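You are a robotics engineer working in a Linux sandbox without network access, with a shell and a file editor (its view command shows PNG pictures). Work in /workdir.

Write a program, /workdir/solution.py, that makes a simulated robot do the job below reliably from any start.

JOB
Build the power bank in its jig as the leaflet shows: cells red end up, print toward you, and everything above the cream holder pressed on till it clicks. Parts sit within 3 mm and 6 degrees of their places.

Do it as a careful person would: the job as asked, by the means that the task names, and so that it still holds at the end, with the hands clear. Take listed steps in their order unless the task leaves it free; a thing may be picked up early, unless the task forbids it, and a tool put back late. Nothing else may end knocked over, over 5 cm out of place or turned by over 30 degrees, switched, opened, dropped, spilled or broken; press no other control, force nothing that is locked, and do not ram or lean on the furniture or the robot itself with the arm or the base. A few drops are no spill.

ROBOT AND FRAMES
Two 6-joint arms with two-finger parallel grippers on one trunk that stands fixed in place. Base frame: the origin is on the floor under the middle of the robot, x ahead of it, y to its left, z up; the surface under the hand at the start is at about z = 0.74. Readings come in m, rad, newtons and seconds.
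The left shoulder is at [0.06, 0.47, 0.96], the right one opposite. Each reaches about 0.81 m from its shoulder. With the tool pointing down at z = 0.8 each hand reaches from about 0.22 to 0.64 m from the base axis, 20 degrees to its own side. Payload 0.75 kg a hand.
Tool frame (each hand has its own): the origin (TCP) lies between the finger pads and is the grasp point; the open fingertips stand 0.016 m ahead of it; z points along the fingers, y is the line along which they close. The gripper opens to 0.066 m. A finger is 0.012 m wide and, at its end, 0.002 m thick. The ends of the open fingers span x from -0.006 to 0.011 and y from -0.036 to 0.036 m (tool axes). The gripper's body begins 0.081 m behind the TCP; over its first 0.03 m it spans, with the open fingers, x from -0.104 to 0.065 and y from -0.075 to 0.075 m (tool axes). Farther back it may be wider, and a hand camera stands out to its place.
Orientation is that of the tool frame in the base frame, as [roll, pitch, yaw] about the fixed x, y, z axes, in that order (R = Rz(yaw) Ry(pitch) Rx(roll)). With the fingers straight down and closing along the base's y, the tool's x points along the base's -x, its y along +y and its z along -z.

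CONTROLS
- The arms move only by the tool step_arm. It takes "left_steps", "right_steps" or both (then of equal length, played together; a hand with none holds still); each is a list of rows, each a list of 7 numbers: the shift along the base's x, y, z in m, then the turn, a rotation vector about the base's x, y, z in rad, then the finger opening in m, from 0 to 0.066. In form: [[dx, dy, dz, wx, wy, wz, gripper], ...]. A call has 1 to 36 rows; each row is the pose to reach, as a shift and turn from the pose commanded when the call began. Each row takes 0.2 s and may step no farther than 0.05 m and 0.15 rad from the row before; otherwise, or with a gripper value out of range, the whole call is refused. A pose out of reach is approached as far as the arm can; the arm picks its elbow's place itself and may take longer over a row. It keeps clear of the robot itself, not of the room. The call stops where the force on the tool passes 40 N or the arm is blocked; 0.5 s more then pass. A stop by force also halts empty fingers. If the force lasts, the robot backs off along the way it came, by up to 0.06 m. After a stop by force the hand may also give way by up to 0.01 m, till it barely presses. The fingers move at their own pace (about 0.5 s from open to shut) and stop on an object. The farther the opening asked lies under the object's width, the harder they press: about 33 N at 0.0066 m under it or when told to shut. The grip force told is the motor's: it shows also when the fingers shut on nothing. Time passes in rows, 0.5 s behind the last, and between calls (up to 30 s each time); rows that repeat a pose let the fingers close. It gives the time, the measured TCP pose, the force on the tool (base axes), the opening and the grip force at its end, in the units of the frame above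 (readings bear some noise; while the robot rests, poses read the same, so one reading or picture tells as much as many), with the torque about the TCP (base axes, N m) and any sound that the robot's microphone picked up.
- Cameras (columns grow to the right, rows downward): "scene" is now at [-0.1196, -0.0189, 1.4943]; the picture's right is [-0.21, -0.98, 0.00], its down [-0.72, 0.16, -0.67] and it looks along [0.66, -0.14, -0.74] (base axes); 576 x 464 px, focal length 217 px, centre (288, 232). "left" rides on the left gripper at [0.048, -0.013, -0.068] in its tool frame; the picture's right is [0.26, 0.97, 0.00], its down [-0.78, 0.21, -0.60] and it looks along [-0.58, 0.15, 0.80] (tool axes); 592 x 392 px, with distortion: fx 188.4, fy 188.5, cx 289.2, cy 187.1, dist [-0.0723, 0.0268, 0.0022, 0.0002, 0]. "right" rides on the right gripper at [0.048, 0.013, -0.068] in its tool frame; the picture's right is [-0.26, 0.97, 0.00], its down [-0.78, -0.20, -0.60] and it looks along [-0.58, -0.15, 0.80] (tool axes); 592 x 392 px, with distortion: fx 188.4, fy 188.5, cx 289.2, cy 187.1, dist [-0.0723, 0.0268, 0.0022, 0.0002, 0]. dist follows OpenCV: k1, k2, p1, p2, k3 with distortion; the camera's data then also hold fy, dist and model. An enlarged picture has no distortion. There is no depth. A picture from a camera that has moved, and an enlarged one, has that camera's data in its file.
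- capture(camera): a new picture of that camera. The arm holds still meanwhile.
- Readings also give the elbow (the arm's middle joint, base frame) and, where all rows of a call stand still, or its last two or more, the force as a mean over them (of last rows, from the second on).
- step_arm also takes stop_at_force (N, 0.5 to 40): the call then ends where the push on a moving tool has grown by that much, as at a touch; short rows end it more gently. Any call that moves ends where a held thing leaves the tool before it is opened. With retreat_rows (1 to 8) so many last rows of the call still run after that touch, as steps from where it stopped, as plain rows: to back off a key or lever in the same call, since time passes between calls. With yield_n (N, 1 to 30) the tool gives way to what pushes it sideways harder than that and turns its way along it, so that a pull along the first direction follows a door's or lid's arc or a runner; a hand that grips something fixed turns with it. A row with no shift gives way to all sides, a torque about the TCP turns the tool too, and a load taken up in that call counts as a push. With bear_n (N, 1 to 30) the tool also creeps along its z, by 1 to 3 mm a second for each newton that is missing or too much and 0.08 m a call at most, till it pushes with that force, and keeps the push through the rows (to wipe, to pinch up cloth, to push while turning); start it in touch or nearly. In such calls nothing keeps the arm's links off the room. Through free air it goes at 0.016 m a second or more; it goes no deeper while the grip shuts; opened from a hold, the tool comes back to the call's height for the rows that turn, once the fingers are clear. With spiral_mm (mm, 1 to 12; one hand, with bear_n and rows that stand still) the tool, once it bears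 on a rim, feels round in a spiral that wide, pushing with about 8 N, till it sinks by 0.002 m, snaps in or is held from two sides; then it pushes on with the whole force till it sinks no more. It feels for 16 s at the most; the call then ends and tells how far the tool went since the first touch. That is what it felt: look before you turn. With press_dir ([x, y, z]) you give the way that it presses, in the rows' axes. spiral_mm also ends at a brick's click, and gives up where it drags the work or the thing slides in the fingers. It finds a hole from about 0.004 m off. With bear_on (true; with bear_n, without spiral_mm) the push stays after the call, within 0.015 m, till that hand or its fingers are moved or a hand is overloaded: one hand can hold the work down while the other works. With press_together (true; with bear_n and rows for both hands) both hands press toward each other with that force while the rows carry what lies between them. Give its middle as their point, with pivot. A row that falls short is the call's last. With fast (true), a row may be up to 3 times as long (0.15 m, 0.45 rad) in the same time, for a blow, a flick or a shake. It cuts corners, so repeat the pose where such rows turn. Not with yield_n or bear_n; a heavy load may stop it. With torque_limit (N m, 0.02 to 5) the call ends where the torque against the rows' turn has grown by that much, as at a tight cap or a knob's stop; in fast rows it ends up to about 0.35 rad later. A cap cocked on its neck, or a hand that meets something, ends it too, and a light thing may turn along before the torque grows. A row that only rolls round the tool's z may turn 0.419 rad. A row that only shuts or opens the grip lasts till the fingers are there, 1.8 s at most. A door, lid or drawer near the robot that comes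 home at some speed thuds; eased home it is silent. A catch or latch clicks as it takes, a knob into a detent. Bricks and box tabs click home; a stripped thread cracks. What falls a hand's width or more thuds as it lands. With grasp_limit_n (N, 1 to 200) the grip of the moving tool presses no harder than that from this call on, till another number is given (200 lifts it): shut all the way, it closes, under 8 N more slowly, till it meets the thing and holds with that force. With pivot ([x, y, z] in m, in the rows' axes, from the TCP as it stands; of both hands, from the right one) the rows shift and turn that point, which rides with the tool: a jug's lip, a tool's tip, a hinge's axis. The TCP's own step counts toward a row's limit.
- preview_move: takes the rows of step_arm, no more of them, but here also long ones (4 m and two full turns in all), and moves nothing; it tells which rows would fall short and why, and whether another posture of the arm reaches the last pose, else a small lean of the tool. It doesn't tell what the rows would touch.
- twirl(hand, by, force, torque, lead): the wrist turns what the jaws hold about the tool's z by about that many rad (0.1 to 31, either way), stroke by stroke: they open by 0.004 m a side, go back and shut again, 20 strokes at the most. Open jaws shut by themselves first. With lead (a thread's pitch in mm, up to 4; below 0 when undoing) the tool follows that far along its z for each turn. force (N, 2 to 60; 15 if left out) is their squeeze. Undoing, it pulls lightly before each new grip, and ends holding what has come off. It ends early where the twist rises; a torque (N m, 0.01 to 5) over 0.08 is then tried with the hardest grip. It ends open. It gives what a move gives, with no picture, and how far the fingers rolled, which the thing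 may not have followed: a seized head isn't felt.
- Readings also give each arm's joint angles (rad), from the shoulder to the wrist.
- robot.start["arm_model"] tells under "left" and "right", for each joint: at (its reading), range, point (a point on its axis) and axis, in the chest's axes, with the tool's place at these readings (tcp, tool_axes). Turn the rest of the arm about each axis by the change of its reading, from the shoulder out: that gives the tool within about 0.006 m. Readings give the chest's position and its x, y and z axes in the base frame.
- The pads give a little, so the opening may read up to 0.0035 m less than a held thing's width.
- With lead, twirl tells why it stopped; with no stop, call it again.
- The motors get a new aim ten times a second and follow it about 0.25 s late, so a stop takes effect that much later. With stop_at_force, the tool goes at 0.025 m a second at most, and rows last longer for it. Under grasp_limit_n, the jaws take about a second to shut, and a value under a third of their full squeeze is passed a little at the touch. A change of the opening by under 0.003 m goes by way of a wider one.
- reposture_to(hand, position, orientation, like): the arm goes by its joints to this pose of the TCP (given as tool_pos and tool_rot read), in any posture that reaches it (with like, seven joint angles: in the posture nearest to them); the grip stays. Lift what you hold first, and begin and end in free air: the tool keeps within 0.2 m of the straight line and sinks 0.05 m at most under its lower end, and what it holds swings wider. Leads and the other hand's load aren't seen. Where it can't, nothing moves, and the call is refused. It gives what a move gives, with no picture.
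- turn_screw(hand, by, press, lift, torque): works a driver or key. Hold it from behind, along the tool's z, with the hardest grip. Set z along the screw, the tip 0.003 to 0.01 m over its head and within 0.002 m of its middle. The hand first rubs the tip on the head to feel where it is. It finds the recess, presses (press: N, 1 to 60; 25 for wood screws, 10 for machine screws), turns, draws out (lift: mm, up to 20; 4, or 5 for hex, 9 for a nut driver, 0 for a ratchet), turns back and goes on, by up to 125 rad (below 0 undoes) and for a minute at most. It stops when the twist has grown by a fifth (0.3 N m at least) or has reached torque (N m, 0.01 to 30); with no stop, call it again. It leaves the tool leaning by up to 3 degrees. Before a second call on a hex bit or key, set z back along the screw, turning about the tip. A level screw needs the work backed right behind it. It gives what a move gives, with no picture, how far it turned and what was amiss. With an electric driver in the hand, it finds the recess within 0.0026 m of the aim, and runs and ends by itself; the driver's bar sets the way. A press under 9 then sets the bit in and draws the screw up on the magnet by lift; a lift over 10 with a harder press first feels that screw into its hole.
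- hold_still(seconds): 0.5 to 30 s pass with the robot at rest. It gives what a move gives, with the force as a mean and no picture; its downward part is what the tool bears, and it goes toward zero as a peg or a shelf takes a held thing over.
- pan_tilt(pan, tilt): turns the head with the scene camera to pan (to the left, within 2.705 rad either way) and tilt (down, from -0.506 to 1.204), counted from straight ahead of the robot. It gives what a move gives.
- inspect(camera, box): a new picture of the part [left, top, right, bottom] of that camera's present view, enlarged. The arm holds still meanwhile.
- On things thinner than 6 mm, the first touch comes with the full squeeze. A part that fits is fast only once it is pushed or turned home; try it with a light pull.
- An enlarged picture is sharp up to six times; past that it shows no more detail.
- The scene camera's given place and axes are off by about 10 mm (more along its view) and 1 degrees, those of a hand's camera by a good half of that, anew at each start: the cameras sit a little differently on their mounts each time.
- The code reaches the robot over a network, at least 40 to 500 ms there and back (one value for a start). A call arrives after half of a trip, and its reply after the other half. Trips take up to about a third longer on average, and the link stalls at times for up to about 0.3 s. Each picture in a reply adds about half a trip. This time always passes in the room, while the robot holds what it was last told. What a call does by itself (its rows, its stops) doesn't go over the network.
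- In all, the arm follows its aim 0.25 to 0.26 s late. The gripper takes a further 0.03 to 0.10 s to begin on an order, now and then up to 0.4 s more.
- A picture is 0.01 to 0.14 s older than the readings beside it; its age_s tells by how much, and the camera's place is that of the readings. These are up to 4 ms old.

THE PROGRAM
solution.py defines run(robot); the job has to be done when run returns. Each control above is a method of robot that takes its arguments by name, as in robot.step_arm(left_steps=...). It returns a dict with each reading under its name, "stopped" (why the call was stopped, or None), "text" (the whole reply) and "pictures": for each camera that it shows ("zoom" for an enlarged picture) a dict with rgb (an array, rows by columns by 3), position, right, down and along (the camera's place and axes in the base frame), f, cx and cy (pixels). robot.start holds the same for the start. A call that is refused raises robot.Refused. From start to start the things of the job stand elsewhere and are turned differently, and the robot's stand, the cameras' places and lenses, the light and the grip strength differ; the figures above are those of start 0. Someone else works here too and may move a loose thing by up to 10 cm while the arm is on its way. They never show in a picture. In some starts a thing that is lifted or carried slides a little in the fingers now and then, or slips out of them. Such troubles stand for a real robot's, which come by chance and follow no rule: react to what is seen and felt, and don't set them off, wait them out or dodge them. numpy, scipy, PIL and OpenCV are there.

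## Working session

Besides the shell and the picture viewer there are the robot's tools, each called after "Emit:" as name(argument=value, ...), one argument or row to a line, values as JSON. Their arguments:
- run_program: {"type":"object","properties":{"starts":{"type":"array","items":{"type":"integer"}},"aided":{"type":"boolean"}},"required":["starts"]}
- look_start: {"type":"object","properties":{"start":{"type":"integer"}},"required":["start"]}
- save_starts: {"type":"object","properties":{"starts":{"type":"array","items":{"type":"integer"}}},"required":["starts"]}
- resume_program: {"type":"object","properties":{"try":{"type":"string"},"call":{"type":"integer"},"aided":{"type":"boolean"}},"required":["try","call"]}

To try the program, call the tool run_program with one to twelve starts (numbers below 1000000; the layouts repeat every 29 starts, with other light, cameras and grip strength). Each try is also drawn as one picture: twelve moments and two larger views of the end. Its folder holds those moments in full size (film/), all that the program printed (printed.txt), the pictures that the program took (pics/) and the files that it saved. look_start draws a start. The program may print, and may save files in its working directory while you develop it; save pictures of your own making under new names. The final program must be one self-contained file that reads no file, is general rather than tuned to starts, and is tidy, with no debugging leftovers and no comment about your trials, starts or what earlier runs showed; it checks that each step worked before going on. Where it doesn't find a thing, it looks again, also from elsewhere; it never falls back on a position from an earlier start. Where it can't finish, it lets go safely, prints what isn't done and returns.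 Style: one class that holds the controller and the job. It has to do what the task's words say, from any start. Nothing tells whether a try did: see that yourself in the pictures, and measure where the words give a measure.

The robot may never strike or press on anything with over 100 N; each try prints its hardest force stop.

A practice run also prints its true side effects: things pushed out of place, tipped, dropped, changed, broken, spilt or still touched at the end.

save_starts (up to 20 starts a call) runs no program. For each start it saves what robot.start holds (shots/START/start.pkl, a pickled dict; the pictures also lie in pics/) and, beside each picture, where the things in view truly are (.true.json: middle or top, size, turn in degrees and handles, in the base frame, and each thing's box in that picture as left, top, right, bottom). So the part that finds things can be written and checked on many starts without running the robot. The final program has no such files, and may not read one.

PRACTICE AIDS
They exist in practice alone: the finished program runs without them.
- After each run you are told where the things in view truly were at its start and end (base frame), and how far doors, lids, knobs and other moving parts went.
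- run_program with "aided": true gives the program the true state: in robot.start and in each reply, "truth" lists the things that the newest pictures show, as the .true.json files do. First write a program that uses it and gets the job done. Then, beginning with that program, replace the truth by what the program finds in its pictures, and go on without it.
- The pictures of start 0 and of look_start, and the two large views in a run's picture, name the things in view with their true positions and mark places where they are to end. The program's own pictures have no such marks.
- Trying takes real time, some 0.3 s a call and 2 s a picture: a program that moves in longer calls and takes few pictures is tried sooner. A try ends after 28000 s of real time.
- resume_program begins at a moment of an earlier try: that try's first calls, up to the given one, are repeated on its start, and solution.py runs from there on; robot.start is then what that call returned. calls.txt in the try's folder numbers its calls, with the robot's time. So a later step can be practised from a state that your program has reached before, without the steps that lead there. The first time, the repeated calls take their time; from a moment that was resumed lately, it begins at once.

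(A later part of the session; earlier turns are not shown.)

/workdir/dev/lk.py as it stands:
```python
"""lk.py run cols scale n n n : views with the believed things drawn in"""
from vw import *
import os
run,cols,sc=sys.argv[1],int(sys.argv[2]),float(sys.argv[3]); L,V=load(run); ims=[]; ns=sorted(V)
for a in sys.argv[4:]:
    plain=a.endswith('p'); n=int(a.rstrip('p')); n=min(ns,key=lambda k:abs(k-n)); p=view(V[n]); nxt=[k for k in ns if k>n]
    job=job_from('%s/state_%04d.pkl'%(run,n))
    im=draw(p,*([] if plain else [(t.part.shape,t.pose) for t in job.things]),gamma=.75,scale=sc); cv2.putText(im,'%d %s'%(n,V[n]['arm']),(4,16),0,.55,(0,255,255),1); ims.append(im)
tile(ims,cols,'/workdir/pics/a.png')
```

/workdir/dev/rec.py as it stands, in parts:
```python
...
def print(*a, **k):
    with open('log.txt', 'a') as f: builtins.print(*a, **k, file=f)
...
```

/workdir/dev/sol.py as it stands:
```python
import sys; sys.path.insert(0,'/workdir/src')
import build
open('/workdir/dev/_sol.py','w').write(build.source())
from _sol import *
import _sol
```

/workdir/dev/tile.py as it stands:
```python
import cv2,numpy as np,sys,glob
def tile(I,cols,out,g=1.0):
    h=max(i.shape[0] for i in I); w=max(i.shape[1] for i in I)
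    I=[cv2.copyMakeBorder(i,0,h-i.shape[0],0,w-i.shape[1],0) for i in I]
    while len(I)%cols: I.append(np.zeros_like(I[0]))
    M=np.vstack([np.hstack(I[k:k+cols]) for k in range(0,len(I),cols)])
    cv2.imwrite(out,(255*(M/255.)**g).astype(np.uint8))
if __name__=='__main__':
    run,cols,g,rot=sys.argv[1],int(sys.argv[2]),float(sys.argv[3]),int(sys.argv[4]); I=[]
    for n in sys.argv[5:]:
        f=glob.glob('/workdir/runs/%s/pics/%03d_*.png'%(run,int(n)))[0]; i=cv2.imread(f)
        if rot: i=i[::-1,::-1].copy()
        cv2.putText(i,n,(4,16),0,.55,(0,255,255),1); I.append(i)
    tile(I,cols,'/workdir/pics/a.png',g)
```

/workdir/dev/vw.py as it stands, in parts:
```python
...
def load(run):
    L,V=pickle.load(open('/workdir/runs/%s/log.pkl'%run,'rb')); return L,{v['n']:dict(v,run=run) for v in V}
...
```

View /workdir/pics/a.png

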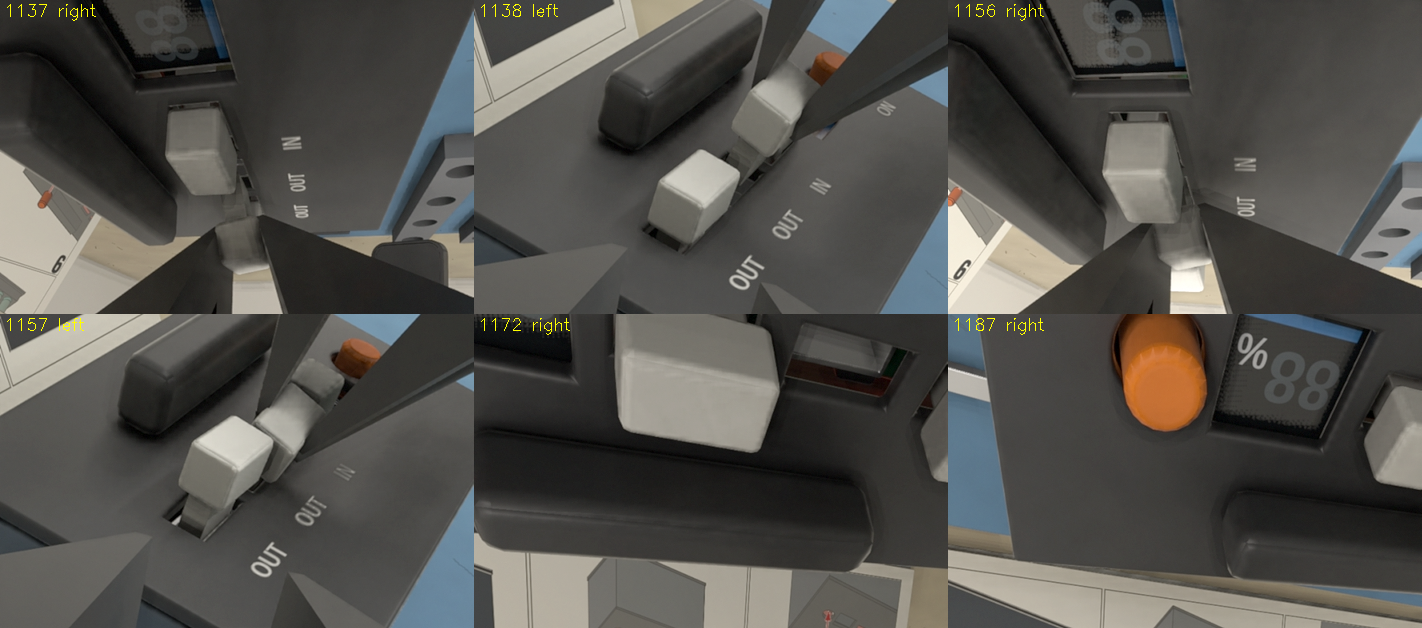

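```bash
cd /workdir/dev; cat > /tmp/a.py <<'E'
import re,glob,collections
R=collections.defaultdict(list)
for f in sorted(glob.glob('/workdir/runs/03[5-8]_start*/log.txt')):
    txt=open(f).read()
    for blk in txt.split('\n== ')[1:]:
        if not blk.startswith('plug') or '   lowest' not in blk: continue
        x=re.match(r'plug \[ *(-?\d+)',blk)[1]
        a=blk.index('   lowest'); w=re.findall(r'opening \S+ for (\S+)',blk[:a])[-1]
        ev=[]
        F=0
        for l in blk[a:].split('\n'):
            if m:=re.match(r'    F (\S+)',l): F=float(m[1])
            elif m:=re.match(r'   alight',l): F=0
            elif m:=re.match(r'  SOUND \d+ heard (.*)',l): ev.append('<%s@%.0f>'%(m[1].replace(' ','').replace('snap','s'),F))
            elif m:=re.match(r'   jab \d+ \[(.*?)\]',l): ev.append('j%.0f'%float(m[1].split()[2])); F=-1
            elif l.startswith('   press'): ev.append('p')
            elif l.startswith('Snag'): ev.append('!')
        R[x,w].append(f.split('/')[3][1:3]+'.'+f.split('start')[1].split('/')[0]+':'+''.join(ev)[:60])
for k in sorted(R): print(k,' '.join(R[k]))
E
python3 /tmp/a.py
```

```text
Traceback (most recent call last):
  File "/tmp/a.py", line 15, in <module>
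    elif m:=re.match(r'   jab \d+ \[(.*?)\]',l): ev.append('j%.0f'%float(m[1].split()[2])); F=-1
                                                                         ~~~~~~~~~~~~^^^
IndexError: list index out of range
```

```bash
cd /workdir/dev; sed -i 's/m\[1\].split()\[2\]/m[1].split()[-1]/' /tmp/a.py; python3 /tmp/a.py
```

```text
('-17', '16.0') 35.12:j0<s@4> 35.14:j0p<s@4> 35.5:j0<s@7><pop@7><s@7>p 35.6:j0p!!!!!! 35.8:j0p<s@4> 36.1:<s@4>j2<pop@-1>p<s@4> 36.13:<s@0>j3p<s@8>pppp<pop@2>ppppp<s@0>pp<pop@0>ppppp 36.14:j4p!!!!!! 36.15:j2p<s@0> 36.16:j4p!!!!!! 36.6:<s@6>j1<pop,pop@-1>p<s@0>pppp<pop@4>pppp<s@2>p<s@0> 38.34:<s@6>j2 38.40:<s@6>j-0<pop@-1>p<s@2> 38.41:<s@2>j0<pop@-1>p<s@-1> 38.43:<s@2>j0<pop@-1>p<s@-1> 38.44:j0<pop@-1>p<s@-1><s@-1> 38.45:j0<pop@-1>p<s,s@-1> 38.46:<s@2>j1<pop@-1>p<s@-1>
('-17', '9.0') 35.10:j0p<s@3> 35.2:j0p<s@6> 35.4:j0<pop@10><s@10>p<s@10> 35.7:j0!j0<pop@4><s@4>p<s@4> 36.18:j4pp<s@0> 36.4:j1p<s@2> 38.29:j3ppp<pop@15><s,s@18> 38.32:<pop@12>j5!<pop@-1> 38.36:j3p<s@2> 38.46:j4j3!
('-37', '16.0') 35.0:<pop@0>j0<s@-1><pop@7><s@10>!!<s@10><pop@10>j0!<pop@10>j0<s@ 35.10:j0<s@4> 35.12:j0<s@-1> 35.14:j0!j0<s@-1> 35.2:j0<s@-1> 35.4:j0<s@-1> 35.5:j0<s@-1> 35.6:j0<s@4><pop@7>pp<pop@12>p<s@12>pppppp<pop,pop@12><s@18>ppppp 35.7:j0<s@4> 35.8:j0<s@-1> 36.1:<s@0><s@4><pop@6>j4p<s@-1> 36.13:<s@0><s@2>j1ppp<pop@2>pppp 36.14:<s@4>j0 36.15:<s@6>j1 36.16:<s@2>j1 36.18:<s@0>j1 36.4:j4p!j3pp<s@7> 36.6:<s@1>j1 38.29:<s@4>j1 38.32:<s@2>j1 38.34:<s@4>j-0 38.36:<s@4>j2 38.40:<s@4>j-0 38.41:<s@4>j1 38.43:<s@2>j1 38.44:<s@4>j0 38.45:<pop@8>j1 38.46:<s@6>j1
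('3', '16.0') 35.10:j0<s@4> 35.12:j0<s@4> 35.14:j0<s@-1> 35.2:j0<s@4><pop@7><s@7>p 35.4:j0p<s@12>p 35.5:j0<s@4> 35.6:j0<s@-1> 35.7:j0<s@7> 35.8:j0<s@7> 36.1:<s@8>j0pp<s@3><pop@4>pppp 36.13:j8!j-1ppppp<pop@4>pppp 36.14:<s@8>j1 36.15:<s@4>j1 36.16:<s@4>j1 36.18:<s@6><pop@8>j1p<s@-1> 36.4:<pop@10>j1p<s@-1><s@2> 36.6:<s@4>j2 38.29:j-0p<s@2> 38.32:<s@4>j-0 38.32:j13j13j13! 38.32:j5j5j5j4j4j4! 38.32:j6j7j7j6j6j6! 38.34:<s@6>j-1 38.36:j0<pop@-1>!<s@-1> 38.36:j3p<s@0> 38.40:<s@4>j0 38.41:<s@4>j1 38.43:<s@4>j1 38.44:j-0p<s@0> 38.45:j4<pop@8>j-1 38.46:j9<s@6>j0
```

```bash
cd /workdir/dev; python3 sm.py 038 cell,holder,rail,board,shell,button 29,34,36,40,41,43,44,45,46 330 | grep -E "\[|STOP|\{|<thud|<pop"; python3 sm.py 038 cell 32,38,42 330 | grep -E "\[|STOP|\{|<thud|<pop"
```

```text
29 button @985 P8.7r [fingers missed button]
29 button @1005 P19.0r [fingers missed button]
29 button @1024 P28.7r [fingers missed button]
29 button @1042 P15.7S [button was hard to take and has been shoved aside]
36 holder @494 P8.5l rest P4.8r [holder is not where it was]
36 holder @527 P15.2r STOP [holder slipped out of fingers]
36 holder @593 P26.2r STOP [holder slipped out of fingers]
40 cell @272 P3.9l [fingers missed cell]
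40 rail @478 P9.6l [fingers missed rail]
40 rail @537 P30.3S [rail was hard to take and has been shoved aside]
40 rail @556 P38.8l STOP [left arm was stopped]
40 rail @583 P49.4l STOP [left arm was stopped]
40 rail @598 P59.6l STOP [left arm was stopped]
40 rail @614 P63.2S [rail was hard to take and has been shoved aside]
43 cell @420 P5.8l [cell slipped out of fingers] STOP
43 board @663 P9.4r pass pass [fingers missed board]
43 board @727 P6.5l pass [board is not where it was]
43 board @764 P6.5l pass [board is not where it was]
43 board @799 P7.0l pass [board is not where it was]
43 board @833 P7.3l pass [board is not where it was]
43 board @867 P7.2l [board is not where it was]
43 board @881 P16.7l pass STOP [board slipped out of fingers]
43 button @1227 P9.0r [fingers missed button]
44 shell @841 P5.2r rest P2.0r [shell is not where it was]
45 holder @480 P8.9l rest P5.0r [holder is not where it was]
46 rail @616 P24.5S [rail was hard to take and has been shoved aside]
```

```bash
cd /workdir/dev; cat > where.py <<'E'
"""where.py run word a b : true places (station frame, roughly) of things whose name has the word, as they change"""
from vw import *
L,V=load(sys.argv[1]); last=None; a,b=int(sys.argv[3]),int(sys.argv[4]); dy=.065-(.1 if int(sys.argv[1].split('start')[1])%29==9 else 0)
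for e in L:
    s=[([round(-(t['centre'][1]+dy)*1e3),round((t['centre'][0]-.6225)*1e3),round((t['centre'][2]-.748)*1e3)],int(t['yaw']+90),t['tilt']) for t in e.get('truth',[]) or [] if sys.argv[2] in t['name']]
    if a<=e['n']<=b and (s and s!=last or e.get('stopped') or e.get('heard')): print(e['n'],e['call'][:4],s,(e.get('stopped') or '')[:70],e.get('heard') or '')
    last=s or last
E
seg(){ awk -v a="call $2 " -v b="call $3 " 'index($0,a){f=1} index($0,b){f=0} f' ../runs/$1/log.txt | grep -v vote | cut -c1-${4:-140}; }; declare -f seg > seg.sh; seg 038_start36 494 660 | head -60; ./py where.py 038_start36 holder 500 660
```

```text
== holder [ 0.  0. 56.] call 494 real 792 owed 0 try 0
   examined holder 1.76 [ 1.5 -5.5  4.4 -4.4 -8.3 -4.4] tilt 0
  chart [1.2 8. ]
  start 8.5 left [ 0.  -0.  12.5] 0.039799999999999995
   503 far 0.92/384 [ 0.4 -2.1  2.1] [-3. -1. -0.] sd [0.  0.1 0.3] [5. 4. 2.]
   505 near 0.92/363 [ 0.1 -0.1  0. ] [ 1. -0. -1.] sd [0.1 0.1 0.2] [3. 3. 2.]
   511 at  [-1.2 -2.2 -2.3] [-12.   9.  -0.] 
   opening 38.8 for 39.8
   514 in hand 0.87/318 [-0.3  0.5 -0.2] [-0. -3.  2.] sd [0.1 0.1 0.2] [4. 3. 2.]
  move left rest 7.9
   518 down  [ 1.  -0.7 -0.1] [-3. -3. -1.] 
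  start 4.8 right [-0.    -0.707 12.793] 0.039799999999999995
   524 far 0.17/371 [-0.5 -4.7  9.8] [ 16. -13. -21.] sd [1.  1.1 0.6] [ 7. 10. 18.]
Snag: the holder is not where it was.
== holder [ 0.  0. 56.] call 527 real 833 owed 0 try 1
   gone holder -0.60
     scene cream 0.18 [ -60. -389.   10.] -inf holder
     scene cream 0.08 [184.  13.  10.] -inf holder
     scene white 0.70 [ 263. -350.   10.] 0.81 plug
     scene white 0.53 [ -64. -382.   10.] 0.43 plug
     scene white 0.42 [182.  16.  10.] 0.00 
     scene white 0.42 [ -46. -391.   10.] 0.34 plug
     scene white 0.41 [ -64. -402.   10.] 0.35 plug
     scene white 0.38 [ -16. -400.   10.] 0.31 display
     scene white 0.38 [ -82. -393.   10.] 0.26 plug
   doubt plug 0.81 [ 264. -347.   -9.] plug 1.11
     scene cream 0.18 [ -60. -391.   10.] -inf holder
     scene cream 0.08 [184.  13.  10.] -inf holder
     right cream 0.13 [ -59. -385.   10.] -inf holder
     left cream 0.14 [ -78. -385.   10.] 0.84 holder
   doubt holder 0.84 [ -35. -413.   -8.] holder 0.98
   examined holder 0.80 [-0.2 -0.1 -0.2  0.8 -1.3  1. ] tilt 0
  chart [1.2 8. ]
  start 15.2 right [-0.     0.707 12.793] 0.039799999999999995
   585 far 0.87/397 [ 0.9 -1.  -0.2] [ 3. -4.  2.] sd [0.2 0.2 0.1] [2. 2. 3.]
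   587 near 0.91/368 [0.1 0.1 0. ] [-0.  2.  2.] sd [0.2 0.1 0.1] [2. 2. 3.]
   588 at  [ 0.9 -0.4 -0.4] [-2. -2. -1.] 
   opening 39.2 for 39.8
  STOPPED 590 stopped in row 10 (right hand): the held thing left the tool; the commanded pose is now the measured one
Snag: the holder slipped out of the fingers.
== holder [ 0.  0. 56.] call 593 real 938 owed 0 try 2
     scene cream 0.16 [ -54. -396.   10.] -inf holder
     scene cream 0.08 [184.  13.  10.] -inf holder
     scene cream 0.16 [ -54. -396.   10.] 0.70 holder
     scene cream 0.08 [184.  13.  10.] -inf holder
   doubt holder 0.70 [ -23. -414.   -8.] holder 0.93
   examined holder 0.89 [ 0.6  0.3 -0.1  5.6 -6.8  2.8] tilt 0
  chart [1.2 8. ]
  start 26.2 right [-0.     0.707 12.793] 0.039799999999999995
   613 far 0.90/395 [ 0.3 -1.  -0.2] [-2.  1.  2.] sd [0.2 0.2 0.1] [2. 2. 3.]
   615 near 0.89/362 [-0.1 -0.1 -0.1] [-0.  0.  1.] sd [0.1 0.2 0.1] [2. 2. 3.]
   618 at  [-0.2 -0.5 -0.1] [ 5. -0.  2.] 
   opening 39.1 for 39.8
  STOPPED 620 stopped in row 12 (right hand): the held thing left the tool; the commanded pose is now the measured one
Snag: the holder slipped out of the fingers.
== holder [ 0.  0. 56.] call 623 real 1172 owed 0 try 3
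     scene cream 0.15 [ -40. -396.   10.] 0.89 holder
     scene cream 0.08 [184.  13.  10.] -inf holder
     scene cream 0.08 [  27. -401.   10.] 0.89 holder
   doubt holder 0.89 [  -6. -409.   -8.] holder 1.11
512 step [([-335, -16, 16], 0, 0)]  
513 step [([-335, -18, 54], 0, 1)]  
515 repo [([-142, -141, 138], -23, 8)]  
516 repo [([-39, -333, 30], -46, 0)]  
517 step [([-43, -332, 6], -45, 0)]  
518 step [([-42, -330, 1], -45, 0)]  
519 step [([-42, -330, 0], -45, 0)]  
523 repo [([-38, -378, 0], -45, 0)]  
524 insp [([-37, -395, 1], -46, 0)]  
525 step [([-36, -414, 0], -45, 0)]  
589 step [([-36, -414, 1], -45, 0)]  
590 step [([-23, -413, 0], -29, 0)] stopped in row 10 (right hand): the held thing left the tool; the comm 
619 step [([-23, -413, 1], -29, 0)]  
620 step [([-6, -408, 0], -14, 0)] stopped in row 12 (right hand): the held thing left the tool; the comm 
644 step [([-5, -410, 1], -14, 0)]  
645 step [([-5, -411, 117], -12, 32)]  
647 repo [([-133, -163, 430], 249, 32)]  
648 repo [([-119, -81, 372], 232, 19)]  
649 repo [([-88, -17, 298], 215, 8)]  
650 repo [([1, 0, 96], 182, 32)]  
651 step [([0, 1, 94], 181, 31)]  
652 insp [([-1, 1, 94], 181, 31)]  
653 step [([-2, 2, 87], 180, 17)]  
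654 step [([-1, 1, 81], 180, 6)]  
655 step [([-3, 4, 77], 180, 1)]  
656 step [([-3, 2, 83], 180, 1)]  
658 step [([1, 1, 82], 180, 0)]  
659 step [([2, 1, 78], 180, 0)]  
660 step [([1, 0, 81], 180, 0)]  
```

```bash
cd /workdir/dev; . ./seg.sh; seg 038_start43 663 799 | head -70; ./py where.py 038_start43 board 690 765
```

```text
== board [ 0.  0. 66.] call 663 real 1130 owed 0 try 0
   examined board 1.21 [ 0.  -0.2  0.  -6.4 -5.1  0.1] tilt 0
  chart [1.7 6.2]
  start 9.4 right [ 3.  -0.  15.5] 0.007
   673 far 0.80/299 [-0.1 -1.1 -0.3] [10. -3. -5.] sd [0.2 0.2 0.6] [6. 7. 2.]
   675 near 0.82/297 [ 0.2  0.  -0.1] [ 0.  1. -0.] sd [0.2 0.1 0.4] [4. 5. 2.]
   676 at  [ 0.3 -0.6  0.8] [-0.  1.  1.] 
   opening 6.0 for 7.0
   679 in hand 0.81/251 [-0.3 -0.9 -0.5] [28. -2. -3.] sd [0.2 0.2 0.4] [5. 6. 2.]
  move right pass 9.2
   683 in hand 0.79/258 [1.5 0.3 1.5] [-30.  64.  -7.] sd [0.4 0.2 0.1] [2. 7. 4.]
   686 far 0.81/111 [-1.2  0.7  0.5] [-2.  9. -4.] sd [0.6 0.4 0.2] [2. 8. 7.]
   688 near 0.80/117 [-0.   0.1 -0.1] [-2.  0.  0.] sd [0.4 0.3 0.1] [2. 6. 5.]
   692 at  [-0.8  0.2 -0.6] [1. 1. 1.] 
   opening 25.8 for 27.0
   696 in hand 0.83/113 [-0.  -0.5  0.3] [-4. -7. -1.] sd [0.4 0.3 0.1] [2. 7. 5.]
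  move left pass 5.2
   701 in hand 0.81/113 [-0.5  0.8 -1.1] [-15.   4.  -4.] sd [0.3 0.4 0.2] [3. 8. 4.]
   705 far 0.85/385 [-1.   0.2  0.8] [ -2. -12.  -3.] sd [0.6 0.1 0.2] [4. 9. 5.]
   707 near 0.85/356 [ 0.1 -0.2 -0.4] [-0.  2. -1.] sd [0.4 0.1 0.1] [3. 7. 4.]
   712 at  [-0.9 -3.7 -2.7] [-10.   9.  -2.] 
   opening 60.7 for 54.4
Snag: the fingers missed the board.
   724 down  [-0.9 -0.3 -1.5] [-1.  3. -2.] 
== board [ 0.  0. 66.] call 727 real 1256 owed 1 try 1
   examined board 1.36 [  -1.2   -1.8   -0.3  -25.    25.6 3133.7] tilt 179
  chart [1.7 6.2]
  start 6.5 left [-32.     -0.     11.314] 0.027
   738 far 0.94/84 [-0.4  0.4 -1.1] [ 2.  0. -2.] sd [0.1 0.1 0.6] [9. 6. 2.]
   740 near 0.92/84 [-0.1  0.3 -0.1] [-0.  6.  0.] sd [0.1 0.1 0.4] [7. 4. 2.]
   742 at  [-0.4  1.  -0.5] [ 3. -1.  3.] 
   opening 25.8 for 27.0
   745 in hand 0.84/92 [ 0.4  0.8 -0.2] [21. 10.  5.] sd [0.2 0.1 0.4] [9. 6. 2.]
  move left pass 5.3
   749 in hand 0.85/91 [-0.4  0.5 -0.5] [ -8. -27.  -2.] sd [0.3 0.3 0.2] [5. 8. 7.]
   753 far 0.44/393 [ 0.7  5.4 -1.3] [16.  5. 26.] sd [0.8 0.2 0.2] [ 5. 13. 11.]
Snag: the board is not where it was.
   761 down  [-1.1 -1.1 -2.5] [-1.  2.  0.] 
== board [ 0.  0. 66.] call 764 real 1314 owed 1 try 2
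   examined board 1.40 [  0.6  -0.1  -0.4 -30.5  -3.    3.2] tilt 178
  chart [1.7 6.2]
  start 6.5 left [-32.828   0.     10.678] 0.027
   773 far 0.83/99 [-0.  -0.8 -0.3] [ 44. -34. -11.] sd [0.4 0.1 0.3] [7. 5. 2.]
   775 near 0.81/98 [-0.1  0.1  0.1] [-3. -1.  1.] sd [0.3 0.1 0.2] [6. 4. 2.]
   779 at  [ 0.2 -0.9  0.5] [ 5. -5. -6.] 
   opening 25.6 for 27.0
   782 in hand 0.70/93 [-0.2  1.   0. ] [ 67.   4. -17.] sd [0.4 0.1 0.2] [8. 5. 3.]
  move left pass 6.5
   786 in hand 0.69/95 [ 0.8 -0.4 -1.1] [ 18.   5. -24.] sd [0.3 0.2 0.2] [5. 5. 4.]
   789 far 0.38/399 [ 0.6  2.5 -2.3] [-13.  14.  19.] sd [0.7 0.1 0.5] [ 8. 12.  9.]
Snag: the board is not where it was.
REFUSED reposture_to it found no way there; nothing moved
   796 down  [ 1.5  0.5 -0.1] [ 1. -5.  2.] 
691 step [([-70, -308, 123], 96, 87)]  
694 step [([-70, -309, 123], 96, 87)]  
695 step [([-70, -309, 122], 96, 87)]  
697 repo [([-70, -310, 122], 96, 87)]  
698 repo [([-56, -320, 149], 95, 95)]  
699 repo [([-79, -302, 66], 256, 119)]  
700 step [([-80, -302, 65], 256, 119)]  
704 repo [([-80, -302, 66], 256, 119)]  
708 step [([-82, -300, 65], 256, 119)]  
709 step [([-84, -298, 64], 256, 119)]  
710 step [([-84, -298, 64], 255, 119)]  
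711 step [([-83, -298, 65], 255, 119)]  
712 step [([-81, -300, 66], 255, 119)]  
713 step [([-82, -300, 66], 254, 119)]  
714 step [([-82, -300, 66], 255, 119)]  
716 step [([-81, -300, 67], 255, 119)]  
720 step [([-81, -300, 87], 255, 119)]  
721 repo [([-77, -333, 117], 109, 143)]  
722 repo [([-66, -330, 22], 0, 178)]  
723 step [([-66, -331, 12], 0, 178)]  
724 step [([-66, -331, 4], 0, 178)]  
725 step [([-66, -331, 4], 0, 179)]  
743 step [([-66, -331, 4], 0, 178)]  
744 step [([-65, -331, 58], -1, 178)]  
745 insp [([-65, -331, 59], -1, 178)]  
746 repo [([-72, -352, 241], 38, 143)]  
747 repo [([-68, -315, 61], 72, 119)]  
748 step [([-69, -316, 60], 72, 119)]  
749 insp [([-69, -317, 60], 72, 119)]  
750 step [([-69, -316, 60], 72, 119)]  
753 insp [([-69, -316, 61], 72, 119)]  
756 repo [([-68, -316, 61], 72, 119)]  
757 step [([-68, -317, 82], 72, 119)]  
758 repo [([-60, -341, 138], 28, 148)]  
759 repo [([-66, -332, 32], -22, 178)]  
760 step [([-64, -330, 12], -23, 178)]  
761 step [([-65, -332, 4], -23, 178)]  
762 step [([-65, -332, 4], -23, 179)]  
```

```bash
cd /workdir/dev; sed -n 95,206p ../src/c_vision.py; ./py lk.py 038_start43 3 0.8 705 753 789 824 857 871
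```

```text
def nearest_edges(offsets, weights, expected, width):
    score = weights ** 2 / (1 + ((offsets - expected[:, None]) / width) ** 2)
    rows, best = np.arange(len(score)), score.argmax(1)
    return offsets[rows, best], weights[rows, best]


def illusion(body, m, pic):
    """The covariance by which a shape may seem to be off: the camera's pose and the shape's size are not exact."""
    sight = np.r_[(carry(m, body.middle) - pic.pose[:3, 3]) * 0.12 * MM / np.median(body.size), 0, 0, 0]
    return about(pic.cover, m, np.zeros(3)) + np.outer(sight, sight)


def fit(body, start, pic, cover, slack=3 * MM, anchor=None):
    """Refines a shape's pose until its edges lie on those of the picture.

    cover is the covariance of the anchor pose (the start, if none is given); slack is how far off
    the start may be. The result holds the pose as it seems, and what follows for the true pose."""
    anchor = start if anchor is None else anchor
    m, prior = start, np.linalg.inv(cover + illusion(body, anchor, pic))
    for reach in (slack, slack / 2, min(slack / 4, 0.6 * MM)):
        seen = outline(body, m, pic)
        if len(seen.index) < 6:
            return Record(pose=anchor, seems=anchor, match=0.0, cover=cover, seen=0)
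        pixels = max(reach * pic.f / np.median(seen.depth), 1.6)
        candidates = edge_candidates(pic, seen, int(min(1.5 * pixels + 2, 45)))
        for narrow in (1.0, 0.7, 0.5, 0.4):
            points = carry(m, seen.local)
            now, depth = project(pic, points)
            moved = ((now - seen.pixels) * seen.normals).sum(1)
            width = max(narrow * pixels, 0.8)
            found, sure = nearest_edges(*candidates, moved, width)
            miss = found - moved
            slant = ((now - pic.centre) / pic.f * seen.normals).sum(1)
            pull = np.c_[seen.normals, -slant] @ pic.pose[:3, :3].T * (pic.f / depth)[:, None]
            rows = np.c_[pull, np.cross(points - m[:3, 3], pull)]
            noise = 0.5 ** 2 + (0.12 * MM * pic.f / depth) ** 2
            weight = sure * np.where(seen.rim, 1, 0.5) / (1 + (miss / width) ** 2) ** 2 / noise / max(1, len(miss) / 60)
            information = prior + rows.T @ (rows * weight[:, None])
            m = nudged(m, np.linalg.solve(information, prior @ offset(m, anchor) + rows.T @ (weight * miss)))
    share = cover @ prior
    return Record(pose=nudged(anchor, share @ offset(anchor, m)), seems=m, seen=len(miss),
                  match=float(np.mean(np.minimum(2 * sure, 1) * np.exp(-0.125 * miss ** 2 / noise))),
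                  cover=cover - share @ cover + share @ np.linalg.inv(information) @ share.T)


def edge_maps(pic, shrink):
    """Edge sureness in eight directions, at 1 / shrink of the picture's size."""
    if not pic.maps:
        angles = np.arange(8, dtype=np.float32) * np.float32(np.pi / 8)
        pic.maps[1] = [edge_strength(pic, pic.tensor, np.cos(a), np.sin(a))[1] for a in angles]
    if shrink not in pic.maps:
        kernel = np.ones((shrink | 1, shrink | 1), np.uint8)
        maps = np.array([cv2.blur(cv2.dilate(m, kernel), kernel.shape)[::shrink, ::shrink] for m in pic.maps[1]])
        pic.maps[shrink] = np.pad(maps, ((0, 0), (1, 1), (1, 1)), constant_values=0.2)
    return pic.maps[shrink]


def search(body, start, pic, cover, tries=1500):
    """Poses, best first, whose edges match the picture; cover is the covariance of the start's error."""
    seen = outline(body, start, pic)
    if len(seen.index) < 6:
        return [start]
    every = slice(None, None, max(1, len(seen.index) // 110))
    points, normals = seen.points[every], seen.normals[every]
    way = np.round(np.arctan2(normals[:, 1], normals[:, 0]) * 8 / np.pi).astype(int) % 8
    values, vectors = np.linalg.eigh(cover)
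    root = vectors * np.sqrt(np.maximum(values, 0))
    random = np.random.default_rng(0)
    arms = ((points - start[:3, 3]) @ pic.pose[:3, :3]).astype(np.float32)
    origin = (start[:3, 3] - pic.pose[:3, 3]) @ pic.pose[:3, :3]

    def pixels_after(draws):
        steps = (draws @ root.T).reshape(-1, 2, 3) @ pic.pose[:3, :3]
        local = turn(steps[:, 1]).astype(np.float32) @ arms.T + (origin + steps[:, 0]).astype(np.float32)[..., None]
        return local[:, :2] / np.maximum(local[:, 2:], 1e-3) * np.float32(pic.f) + pic.centre.astype(np.float32)[:, None]

    blur = np.sqrt(np.median(np.square(pixels_after(np.eye(6)) - seen.pixels[every].T).sum((0, 1))))
    best, scale = np.zeros((1, 6)), 1.2
    for _ in range(4):
        shrink = int(min((2, 3, 5, 8), key=lambda s: abs(s - blur * scale / 4)))
        draws = np.vstack([best, best[random.integers(len(best), size=tries)] + scale * random.normal(size=(tries, 6))])
        maps = edge_maps(pic, shrink)
        col, row = np.moveaxis((pixels_after(draws) / shrink + 1.5).astype(np.int32), 1, 0)
        score = maps[way, np.clip(row, 0, maps.shape[1] - 1), np.clip(col, 0, maps.shape[2] - 1)].mean(1)
        best = draws[np.argsort(0.003 * np.square(draws).sum(1) - score)[:25]]
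        if blur * scale < 4:
            break
        scale, tries = 0.4 * scale, max(tries // 2, 400)
    spots, kept = pixels_after(best), []
    for i in range(len(best)):
        if all(np.abs(spots[i] - spots[k]).mean() > 2.5 for k in kept):
            kept.append(i)
    return [nudged(start, root @ best[i]) for i in kept[:3]]


def locate(body, start, pic, cover, tries=1500):
    """Searches about the start for the shape in the picture and fits it there."""
    slack = 5 * min(np.linalg.norm(carry(start, body.middle) - pic.pose[:3, 3]), 0.3) / pic.f
    guesses = search(body, start, pic, cover + illusion(body, start, pic), tries)
    return max((fit(body, m, pic, cover, slack, start) for m in guesses), key=lambda found: found.match)


def track(body, start, pic, cover, *doubts):
    """Like locate, but while the shape is not plainly there, it looks farther afield by these shifts and turns."""
    best = locate(body, start, pic, cover)
    for doubt in doubts:
        if best.match < 0.62:
            found = locate(body, start, pic, cover + about(spread(*doubt), start, carry(start, body.middle)), 8000)
            if found.match > max(best.match + 0.1, 0.55) and found.seen > 0.6 * best.seen:
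                best = found
    return best
```

View /workdir/pics/a.png

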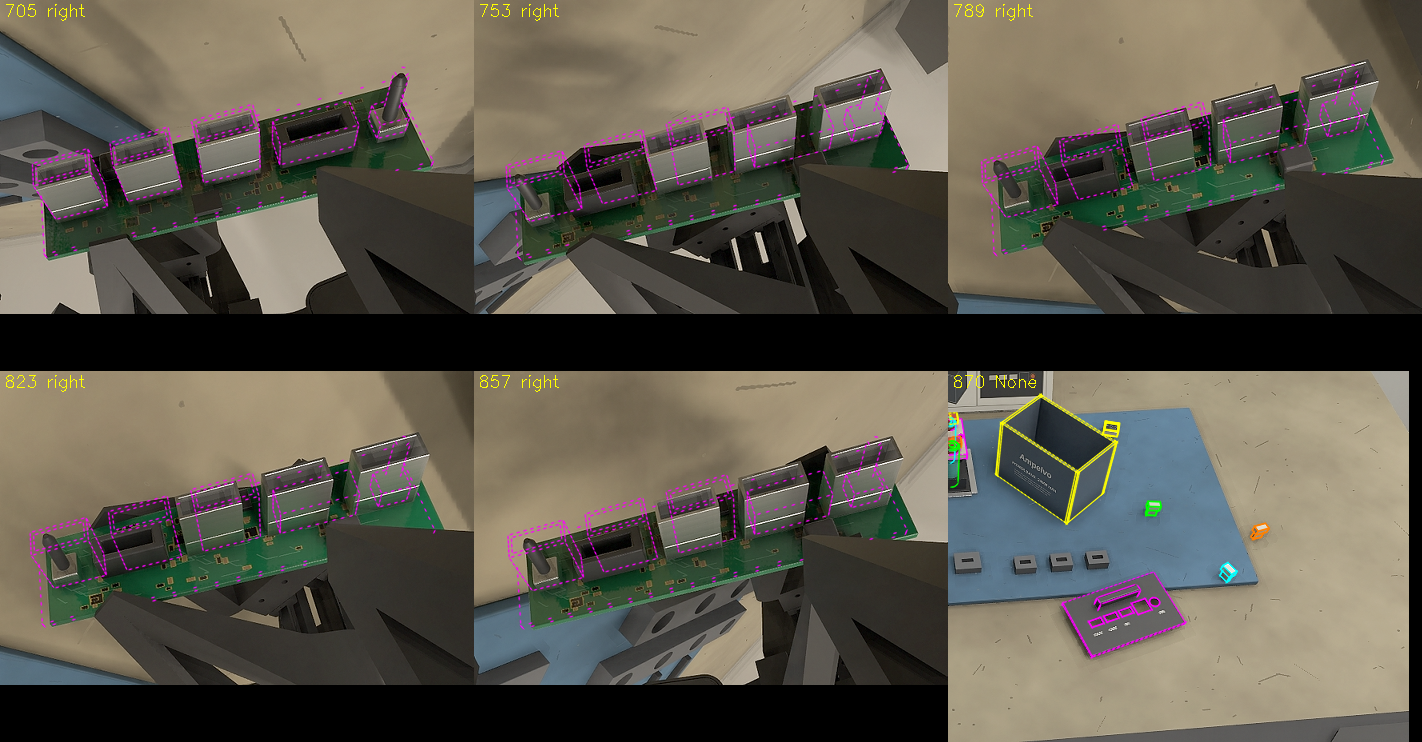

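```bash
cd /workdir/dev; . ./seg.sh; seg 038_start40 478 660 190| head -64; ./py where.py 038_start40 rail 478 640; ./py lk.py 038_start40 3 0.8 488 490 545 566 569 606
```

```text
== rail [  0. -22.  57.] call 478 real 745 owed 0 try 0
   examined rail 1.85 [-1.6  1.  -0.3 -3.9 35.3 33.3] tilt 4
  chart [3.7 6.7]
  start 9.6 left [-1.414  0.    16.086] 0.012
   488 far 0.89/99 [ 0.5 -1.3  2.3] [-49.  -6.  -4.] sd [0.8 0.3 0.4] [16.  3.  1.]
   490 near 0.90/99 [-0.1  0.1 -0.1] [-3.  0.  0.] sd [0.6 0.2 0.2] [11.  2.  1.]
   492 at  [-0.9  0.4 -0.9] [-0.  3.  6.] 
   opening 19.8 for 12.0
Snag: the fingers missed the rail.
== rail [  0. -22.  57.] call 499 real 780 owed 1 try 1
   examined rail 1.84 [-0.4  1.3 -1.7 43.1 11.8  8.1] tilt 3
  chart [3.7 6.7]
  start 20.1 left [43.    -0.    16.268] 0.012
   507 far 0.89/74 [ 0.3 -1.3 -0.1] [-17. -33.  -9.] sd [0.5 0.7 0.9] [35. 10.  2.]
   509 near 0.83/74 [-0.4 -0.4  0.3] [-15.   7.  -0.] sd [0.3 0.6 0.6] [30.  7.  2.]
   511 at  [-1.1  0.4 -0.7] [ 2.  4. -3.] 
   opening 11.3 for 12.0
   514 in hand 0.85/66 [ 0.3  0.7 -0.5] [-9. -1.  3.] sd [0.2 0.6 0.6] [30.  7.  2.]
  move left pass 8.1
   517 in hand 0.93/66 [ 0.7  0.4 -0.5] [ 9. -6.  6.] sd [0.2 0.6 0.6] [29.  5.  4.]
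   520 far 0.94/98 [ 1.1 -1.2  0.7] [-6.  9. -6.] sd [0.7 0.5 0.6] [16.  4.  3.]
   522 near 0.95/98 [ 0.6 -0.1 -0.1] [-1. -4.  2.] sd [0.4 0.4 0.4] [13.  3.  3.]
   523 at  [ 0.1  0.2 -0.1] [-7. -1. -4.] 
   opening 11.4 for 12.0
   527 in hand 0.83/91 [ 0.4  1.6 -0.3] [-46.  -0.   1.] sd [0.4 0.4 0.4] [18.  3.  3.]
  move right seat 2.5
   lowest 0.0 [1.5 1.5 1.5 1.5 1.5 1.9 2.3 2.7 3. ]
   531 stack right 0.76/514 [-0.6  0.7 -0.1] [-0.  4. -0.] sd [0.3 0.3 0.3] [4. 3. 2.]
   531   thing 0.87/93 [-0.2 -0.   0.1] [ 2. -0. -9.] sd [0.4 0.3 0.5] [12.  4.  3.]
  SOUND 534 heard snap
   peck 534 [0. 0.] 0.9 [-1.2  0.7 11. ] [ 0.9 -0.5  1.3] [ 4.  7. -2.] [-15.2, -5.6, 5.3]
   537 stack right 0.73/574 [ 0.1  0.2 -0.5] [-1.  2. -2.] sd [0.3 0.2 0.3] [4. 3. 2.]
   537   thing 0.85/99 [-0.  -0.1  0.4] [ 5. -0. -5.] sd [0.5 0.3 0.6] [16.  5.  3.]
   seated 0.85 [-0.  -0.1  0.4  5.4 -0.5 -4.6]
== rail [ 0. 22. 57.] call 537 real 842 owed 0 try 0
   examined rail 1.59 [-2.   4.5 -1.9 -2.2 34.2 31. ] tilt 92
  chart [11.7 14.7]
  start 30.3 SHOVE left [-244.519  103.336    6.286 -243.405   47.252    6.286] 0.002
   548 shove 0.81/81 [-2.8  1.1 -0.9] [-18.  19.   8.] sd [0.6 0.1 0.6] [10. 13.  5.]
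   551 shoved  [-3.2  2.4  0.7] [3. 1. 5.] 
Snag: the rail was hard to take and has been shoved aside.
== rail [ 0. 22. 57.] call 556 real 879 owed 1 try 1
   gone rail -0.17
     scene red 0.12 [-235.   34.   10.] 1.02 rail
   doubt rail 1.02 [-210.   18.    4.] rail 1.27
   examined rail 1.30 [ 0.5  0.7 -0.2 -5.7  3.2  4.5] tilt 177
  chart [11.7 14.7]
  start 38.8 left [-42.967  -0.131  16.735] 0.012
   571 far 0.78/139 [1.6 1.5 0.2] [-33.   3.  -4.] sd [0.9 0.3 0.5] [8. 5. 2.]
   573 near 0.75/149 [0.2 1.2 0.1] [ 1.  0. -0.] sd [0.7 0.2 0.3] [6. 4. 2.]
  STOPPED 579 stopped in row 2 (left hand): the force on the tool passed its limit at 40 N (the readings are from after the stop); the commanded pose is now the measured one
Snag: the left arm was stopped.
== rail [ 0. 22. 57.] call 583 real 915 owed 1 try 2
   examined rail 1.24 [-1.9 -2.7 -0.4 38.9 -1.4  5.8] tilt 177
  chart [11.7 14.7]
  start 49.4 left [-42.973  -0.152  16.736] 0.012
   592 far 0.76/138 [ 1.8  1.4 -0. ] [-40.   2.  -6.] sd [0.9 0.3 0.5] [8. 5. 2.]
   594 near 0.76/143 [0.2 1.3 0.5] [1. 0. 1.] sd [0.7 0.2 0.3] [6. 4. 2.]
  STOPPED 595 stopped in row 6 (left hand): the force on the tool passed its limit at 40 N (the readings are from after the stop); the commanded pose is now the measured one
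Snag: the left arm was stopped.
== rail [ 0. 22. 57.] call 598 real 944 owed 1 try 3
   examined rail 1.24 [-1.9 -2.3 -0.6 16.4 -1.1  3.1] tilt 178
  chart [11.7 14.7]
  start 59.6 left [-42.973  -0.084  16.733] 0.012
512 step [([-190, -39, 13], -1, 1), ([-207, 78, 6], -16, 90)]  
513 step [([-190, -39, 52], -1, 1), ([-207, 78, 6], -16, 90)]  
515 repo [([26, -332, 66], -2, 31), ([-207, 78, 6], -16, 90)]  
516 step [([26, -331, 66], -2, 31), ([-207, 78, 6], -16, 90)]  
525 step [([25, -330, 65], -3, 29), ([-207, 78, 6], -16, 90)]  
528 repo [([24, -329, 65], -4, 29), ([-207, 78, 6], -16, 90)]  
529 repo [([-1, -23, 103], 0, 0), ([-207, 78, 6], -16, 90)]  
530 step [([-2, -23, 85], 0, 0), ([-207, 78, 6], -16, 90)]  
532 step [([-1, -24, 79], 0, 0), ([-207, 78, 6], -16, 90)]  
533 step [([-1, -23, 78], 0, 0), ([-207, 78, 6], -16, 90)]  
534 step [([-1, -21, 68], 0, 1), ([-207, 78, 6], -16, 90)]  snap
535 step [([-1, -21, 68], 0, 0), ([-207, 78, 6], -16, 90)]  
551 step [([-1, -21, 68], 0, 0), ([-213, 38, 10], -3, 180)]  
552 step [([-1, -21, 68], 0, 0), ([-212, 38, 10], -2, 180)]  
579 step [([-1, -21, 68], 0, 0), ([-212, 38, 10], -2, 180)] stopped in row 2 (left hand): the force on the tool passed its limit a 
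595 step [([-1, -21, 68], 0, 0), ([-212, 38, 10], -2, 180)] stopped in row 6 (left hand): the force on the tool passed its limit a 
610 step [([-1, -21, 68], 0, 0), ([-212, 38, 10], -2, 180)] stopped in row 6 (left hand): the force on the tool passed its limit a 
624 step [([-1, -21, 68], 0, 0), ([-226, 60, 6], 1, 84)]  
625 step [([-1, -21, 68], 0, 0), ([-226, 58, 6], 1, 90)]  
```

View /workdir/pics/a.png

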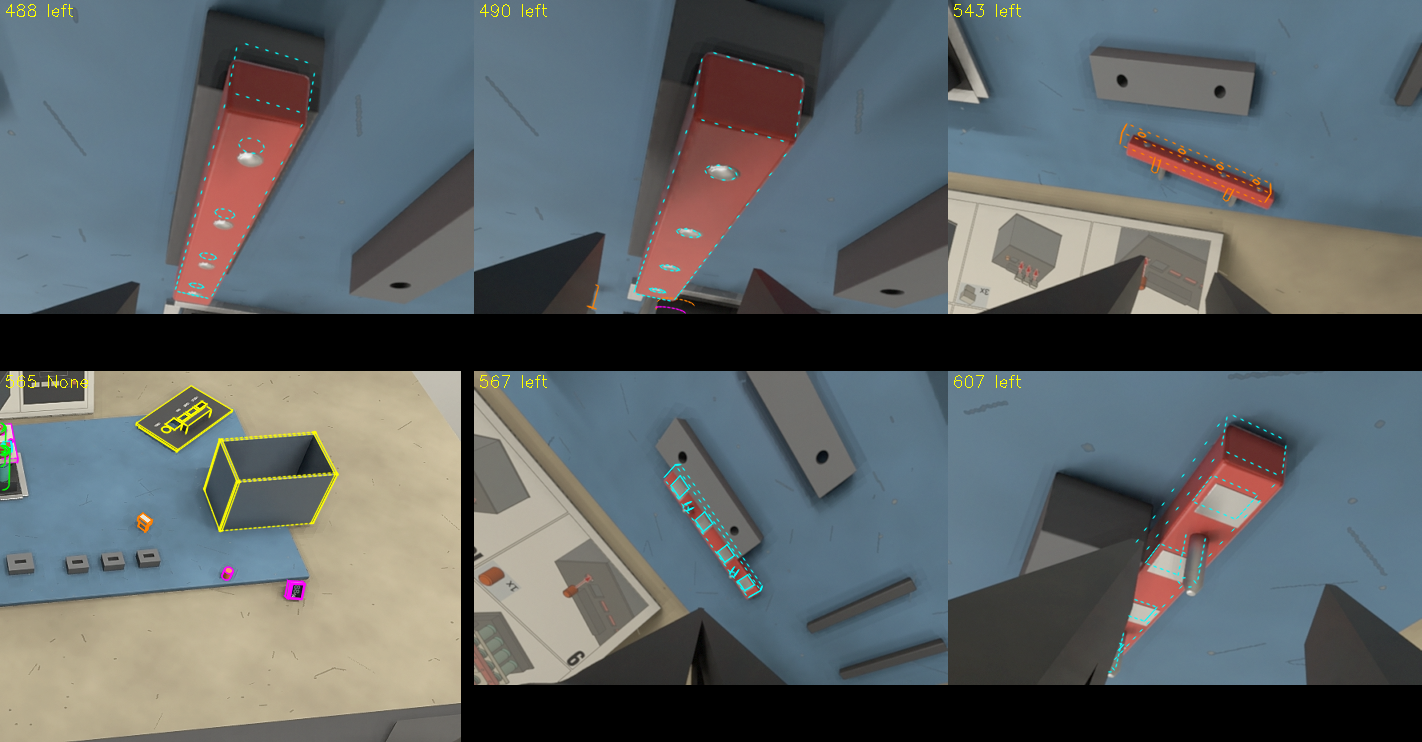

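```bash
cd /workdir/dev; . ./seg.sh; seg 038_start29 985 1110 150| head -42; ./py where.py 038_start29 button 985 1075; seg 038_start43 1227 1250 150 | head -10;  seg 038_start40 272 300 150 | head -9; seg 038_start43 420 450 150 | head -22; ./py lk.py 038_start29 3 0.8 990 996 998 1016 1018 1035
```

```text
== button [42.  0. 85.] call 985 real 1545 owed 0 try 0
   examined button 1.57 [ -0.8  -0.1  -0.2 -36.2  26.1   6. ] tilt 2
  chart [6.2 9.5]
  start 8.7 right [ 1.    -0.     8.268] 0.01
   995 far 0.95/16 [-0.7 -0.7  0.7] [ -4. -14.  -0.] sd [0.3 0.4 1.8] [29. 21. 40.]
   997 near 0.96/14 [ 0.2 -0.1  0.3] [2. 2. 0.] sd [0.3 0.4 1.3] [29. 21. 40.]
   998 at  [-0.1 -0.4 -1. ] [ 1.  0. -2.] 
   opening 20.0 for 10.0
Snag: the fingers missed the button.
== button [42.  0. 85.] call 1005 real 1579 owed 1 try 1
   examined button 1.59 [ 0.4  0.4 -0.  21.1 14.1  2.2] tilt 3
  chart [6.2 9.5]
  start 19.0 right [ 1.    -0.     8.268] 0.01
   1013 far 0.96/16 [-0.6 -0.5  0.7] [ -4. -12.  -1.] sd [0.4 0.4 1.7] [31. 24. 40.]
   1015 near 0.98/14 [-0.   0.1  0.3] [ 0. -0.  0.] sd [0.3 0.4 1.3] [31. 24. 40.]
   1016 at  [ 0.3 -0.5 -0.8] [-0. -1. -0.] 
   opening 19.6 for 10.0
Snag: the fingers missed the button.
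== button [42.  0. 85.] call 1024 real 1602 owed 1 try 2
   examined button 1.50 [  0.5   0.   -1.3 -21.8   2.1  -1. ] tilt 1
  chart [6.2 9.5]
  start 28.7 right [ 1.    -0.     8.268] 0.01
   1032 far 0.96/16 [-0.5 -0.6  0.8] [ -5. -12.  -0.] sd [0.3 0.4 1.7] [28. 19. 40.]
   1034 near 0.96/14 [-0.1  0.   0.4] [ 2. -1.  0.] sd [0.3 0.4 1.3] [28. 19. 40.]
   1035 at  [ 0.3 -0.3 -0.2] [-1. -4.  1.] 
   opening 18.1 for 10.0
Snag: the fingers missed the button.
== button [42.  0. 85.] call 1042 real 1622 owed 1 try 3
   examined button 1.61 [ 0.5  0.6 -0.4 30.8 20.4  6.5] tilt 3
  chart [6.2 9.5]
  start 15.7 SHOVE right [ 132.857 -194.173    4.89   132.857 -151.173    4.89 ] 0.0
   1052 shove 0.90/36 [ 0.2 -1.3 -0.1] [-52.   5.  -0.] sd [0.5 0.3 1.2] [12. 16. 29.]
   1055 shoved  [-1.  -1.1  0.3] [-5.  2.  5.] 
Snag: the button was hard to take and has been shoved aside.
== button [42.  0. 85.] call 1062 real 1668 owed 1 try 4
   gone button -0.39
     scene orange 0.82 [ 141. -156.   10.] 1.51 button
   examined button 1.68 [  -3.7   -4.7    3.9  609.1 1631.1 1904.3] tilt 88
  chart [6.2 9.5]
  start 19.6 right [-0.002  0.085  8.647] 0.01
   1073 far 0.86/36 [-0.3 -2.1  1.6] [ 8. -5.  1.] sd [0.9 1.1 0.7] [26. 33.  9.]
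   1075 near 0.89/36 [0.2 0.6 0.3] [-7.  5.  2.] sd [0.6 0.8 0.4] [23. 32.  7.]
1055 step [([142, -152, 5], -35, 90)]  
1057 step [([142, -152, 5], -34, 90)]  
== button [42.  0. 85.] call 1227 real 1994 owed 0 try 0
   examined button 1.75 [-0.1  0.5 -0.2 -4.2 15.1  4.4] tilt 4
  chart [ 7.1 10.4]
  start 9.0 right [-0.5    0.866  8.268] 0.01
   1238 far 0.92/18 [ 0.7 -1.4  0.9] [-33.  13.   1.] sd [0.3 0.3 1.6] [14. 15. 40.]
   1240 near 0.92/16 [ 0.1 -0.1  0.1] [-0.  1.  0.] sd [0.2 0.2 1.2] [14. 12. 40.]
   1245 at  [-0.2  0.8  1.6] [-1. -1. -3.] 
   opening 0.0 for 10.0
Snag: the fingers missed the button.
== button [42.  0. 85.] call 1252 real 2031 owed 1 try 1
== cell [-13. -22.   4.] call 272 real 492 owed 0 try 0
   examined cell 1.41 [-1.4  0.5  1.6 22.2  9.1 19.9] tilt 0
  chart [0.6 3.6]
  start 3.9 left [ 2.51   0.672 55.5  ] 0.0185
   282 far 0.75/65 [ -1.1 -15.6  -9. ] [-53. -12.  12.] sd [1.  0.5 0.3] [ 6. 11. 79.]
   284 near 0.28/27 [-0.5 -0.1  0.3] [-2.  1.  0.] sd [0.9 0.5 0.3] [ 7. 12. 79.]
   286 at  [-0.4  0.5  0.5] [ 1. -5.  2.] 
   opening 0.0 for 18.5
Snag: the fingers missed the cell.
== cell [ 39. -22.   4.] call 420 real 722 owed 0 try 0
   examined cell 1.31 [-0.6  0.5  0.9 25.9  5.8 -0.5] tilt 2
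  chart [2.5 5.5]
  start 5.8 left [-0.     2.598 55.5  ] 0.0185
   431 far 0.80/87 [ 0.4 -1.2  0.5] [-23. -12.   3.] sd [0.2 0.8 0.3] [ 8.  3. 39.]
   433 near 0.76/56 [-0.2  0.3 -0.7] [-6. -1. -1.] sd [0.1 0.6 0.2] [ 9.  3. 39.]
   435 at  [-0.  -0.9 -0.9] [-2. -2.  2.] 
   opening 17.2 for 18.5
Snag: the cell slipped out of the fingers.
  STOPPED 438 stopped in row 1 (left hand): the held thing left the tool; the commanded pose is now the measured one
== cell [ 39. -22.   4.] call 440 real 753 owed 0 try 1
     scene teal 0.42 [-298.   83.   10.] 1.54 cell
     scene orange 0.15 [-236. -260.   10.] -inf button
     scene orange 0.15 [-285. -289.   10.] -inf button
     scene orange 0.14 [-214. -245.   10.] -inf button
   examined cell 1.56 [  -1.     1.3    0.8   35.5    8.2 -125.5] tilt 0
  chart [2.5 5.5]
  start 15.9 left [ 2.     2.    33.172] 0.0185
   453 far 0.85/88 [-0.2  0.2  0.3] [ 1. -9. -1.] sd [0.5 0.6 0.4] [ 6.  5. 39.]
   455 near 0.81/82 [-0.   0.1 -0.1] [ 2. -2.  1.] sd [0.4 0.4 0.2] [ 5.  5. 39.]
   457 at  [0.5 0.6 0.6] [-3.  7.  1.] 
   opening 17.2 for 18.5
```

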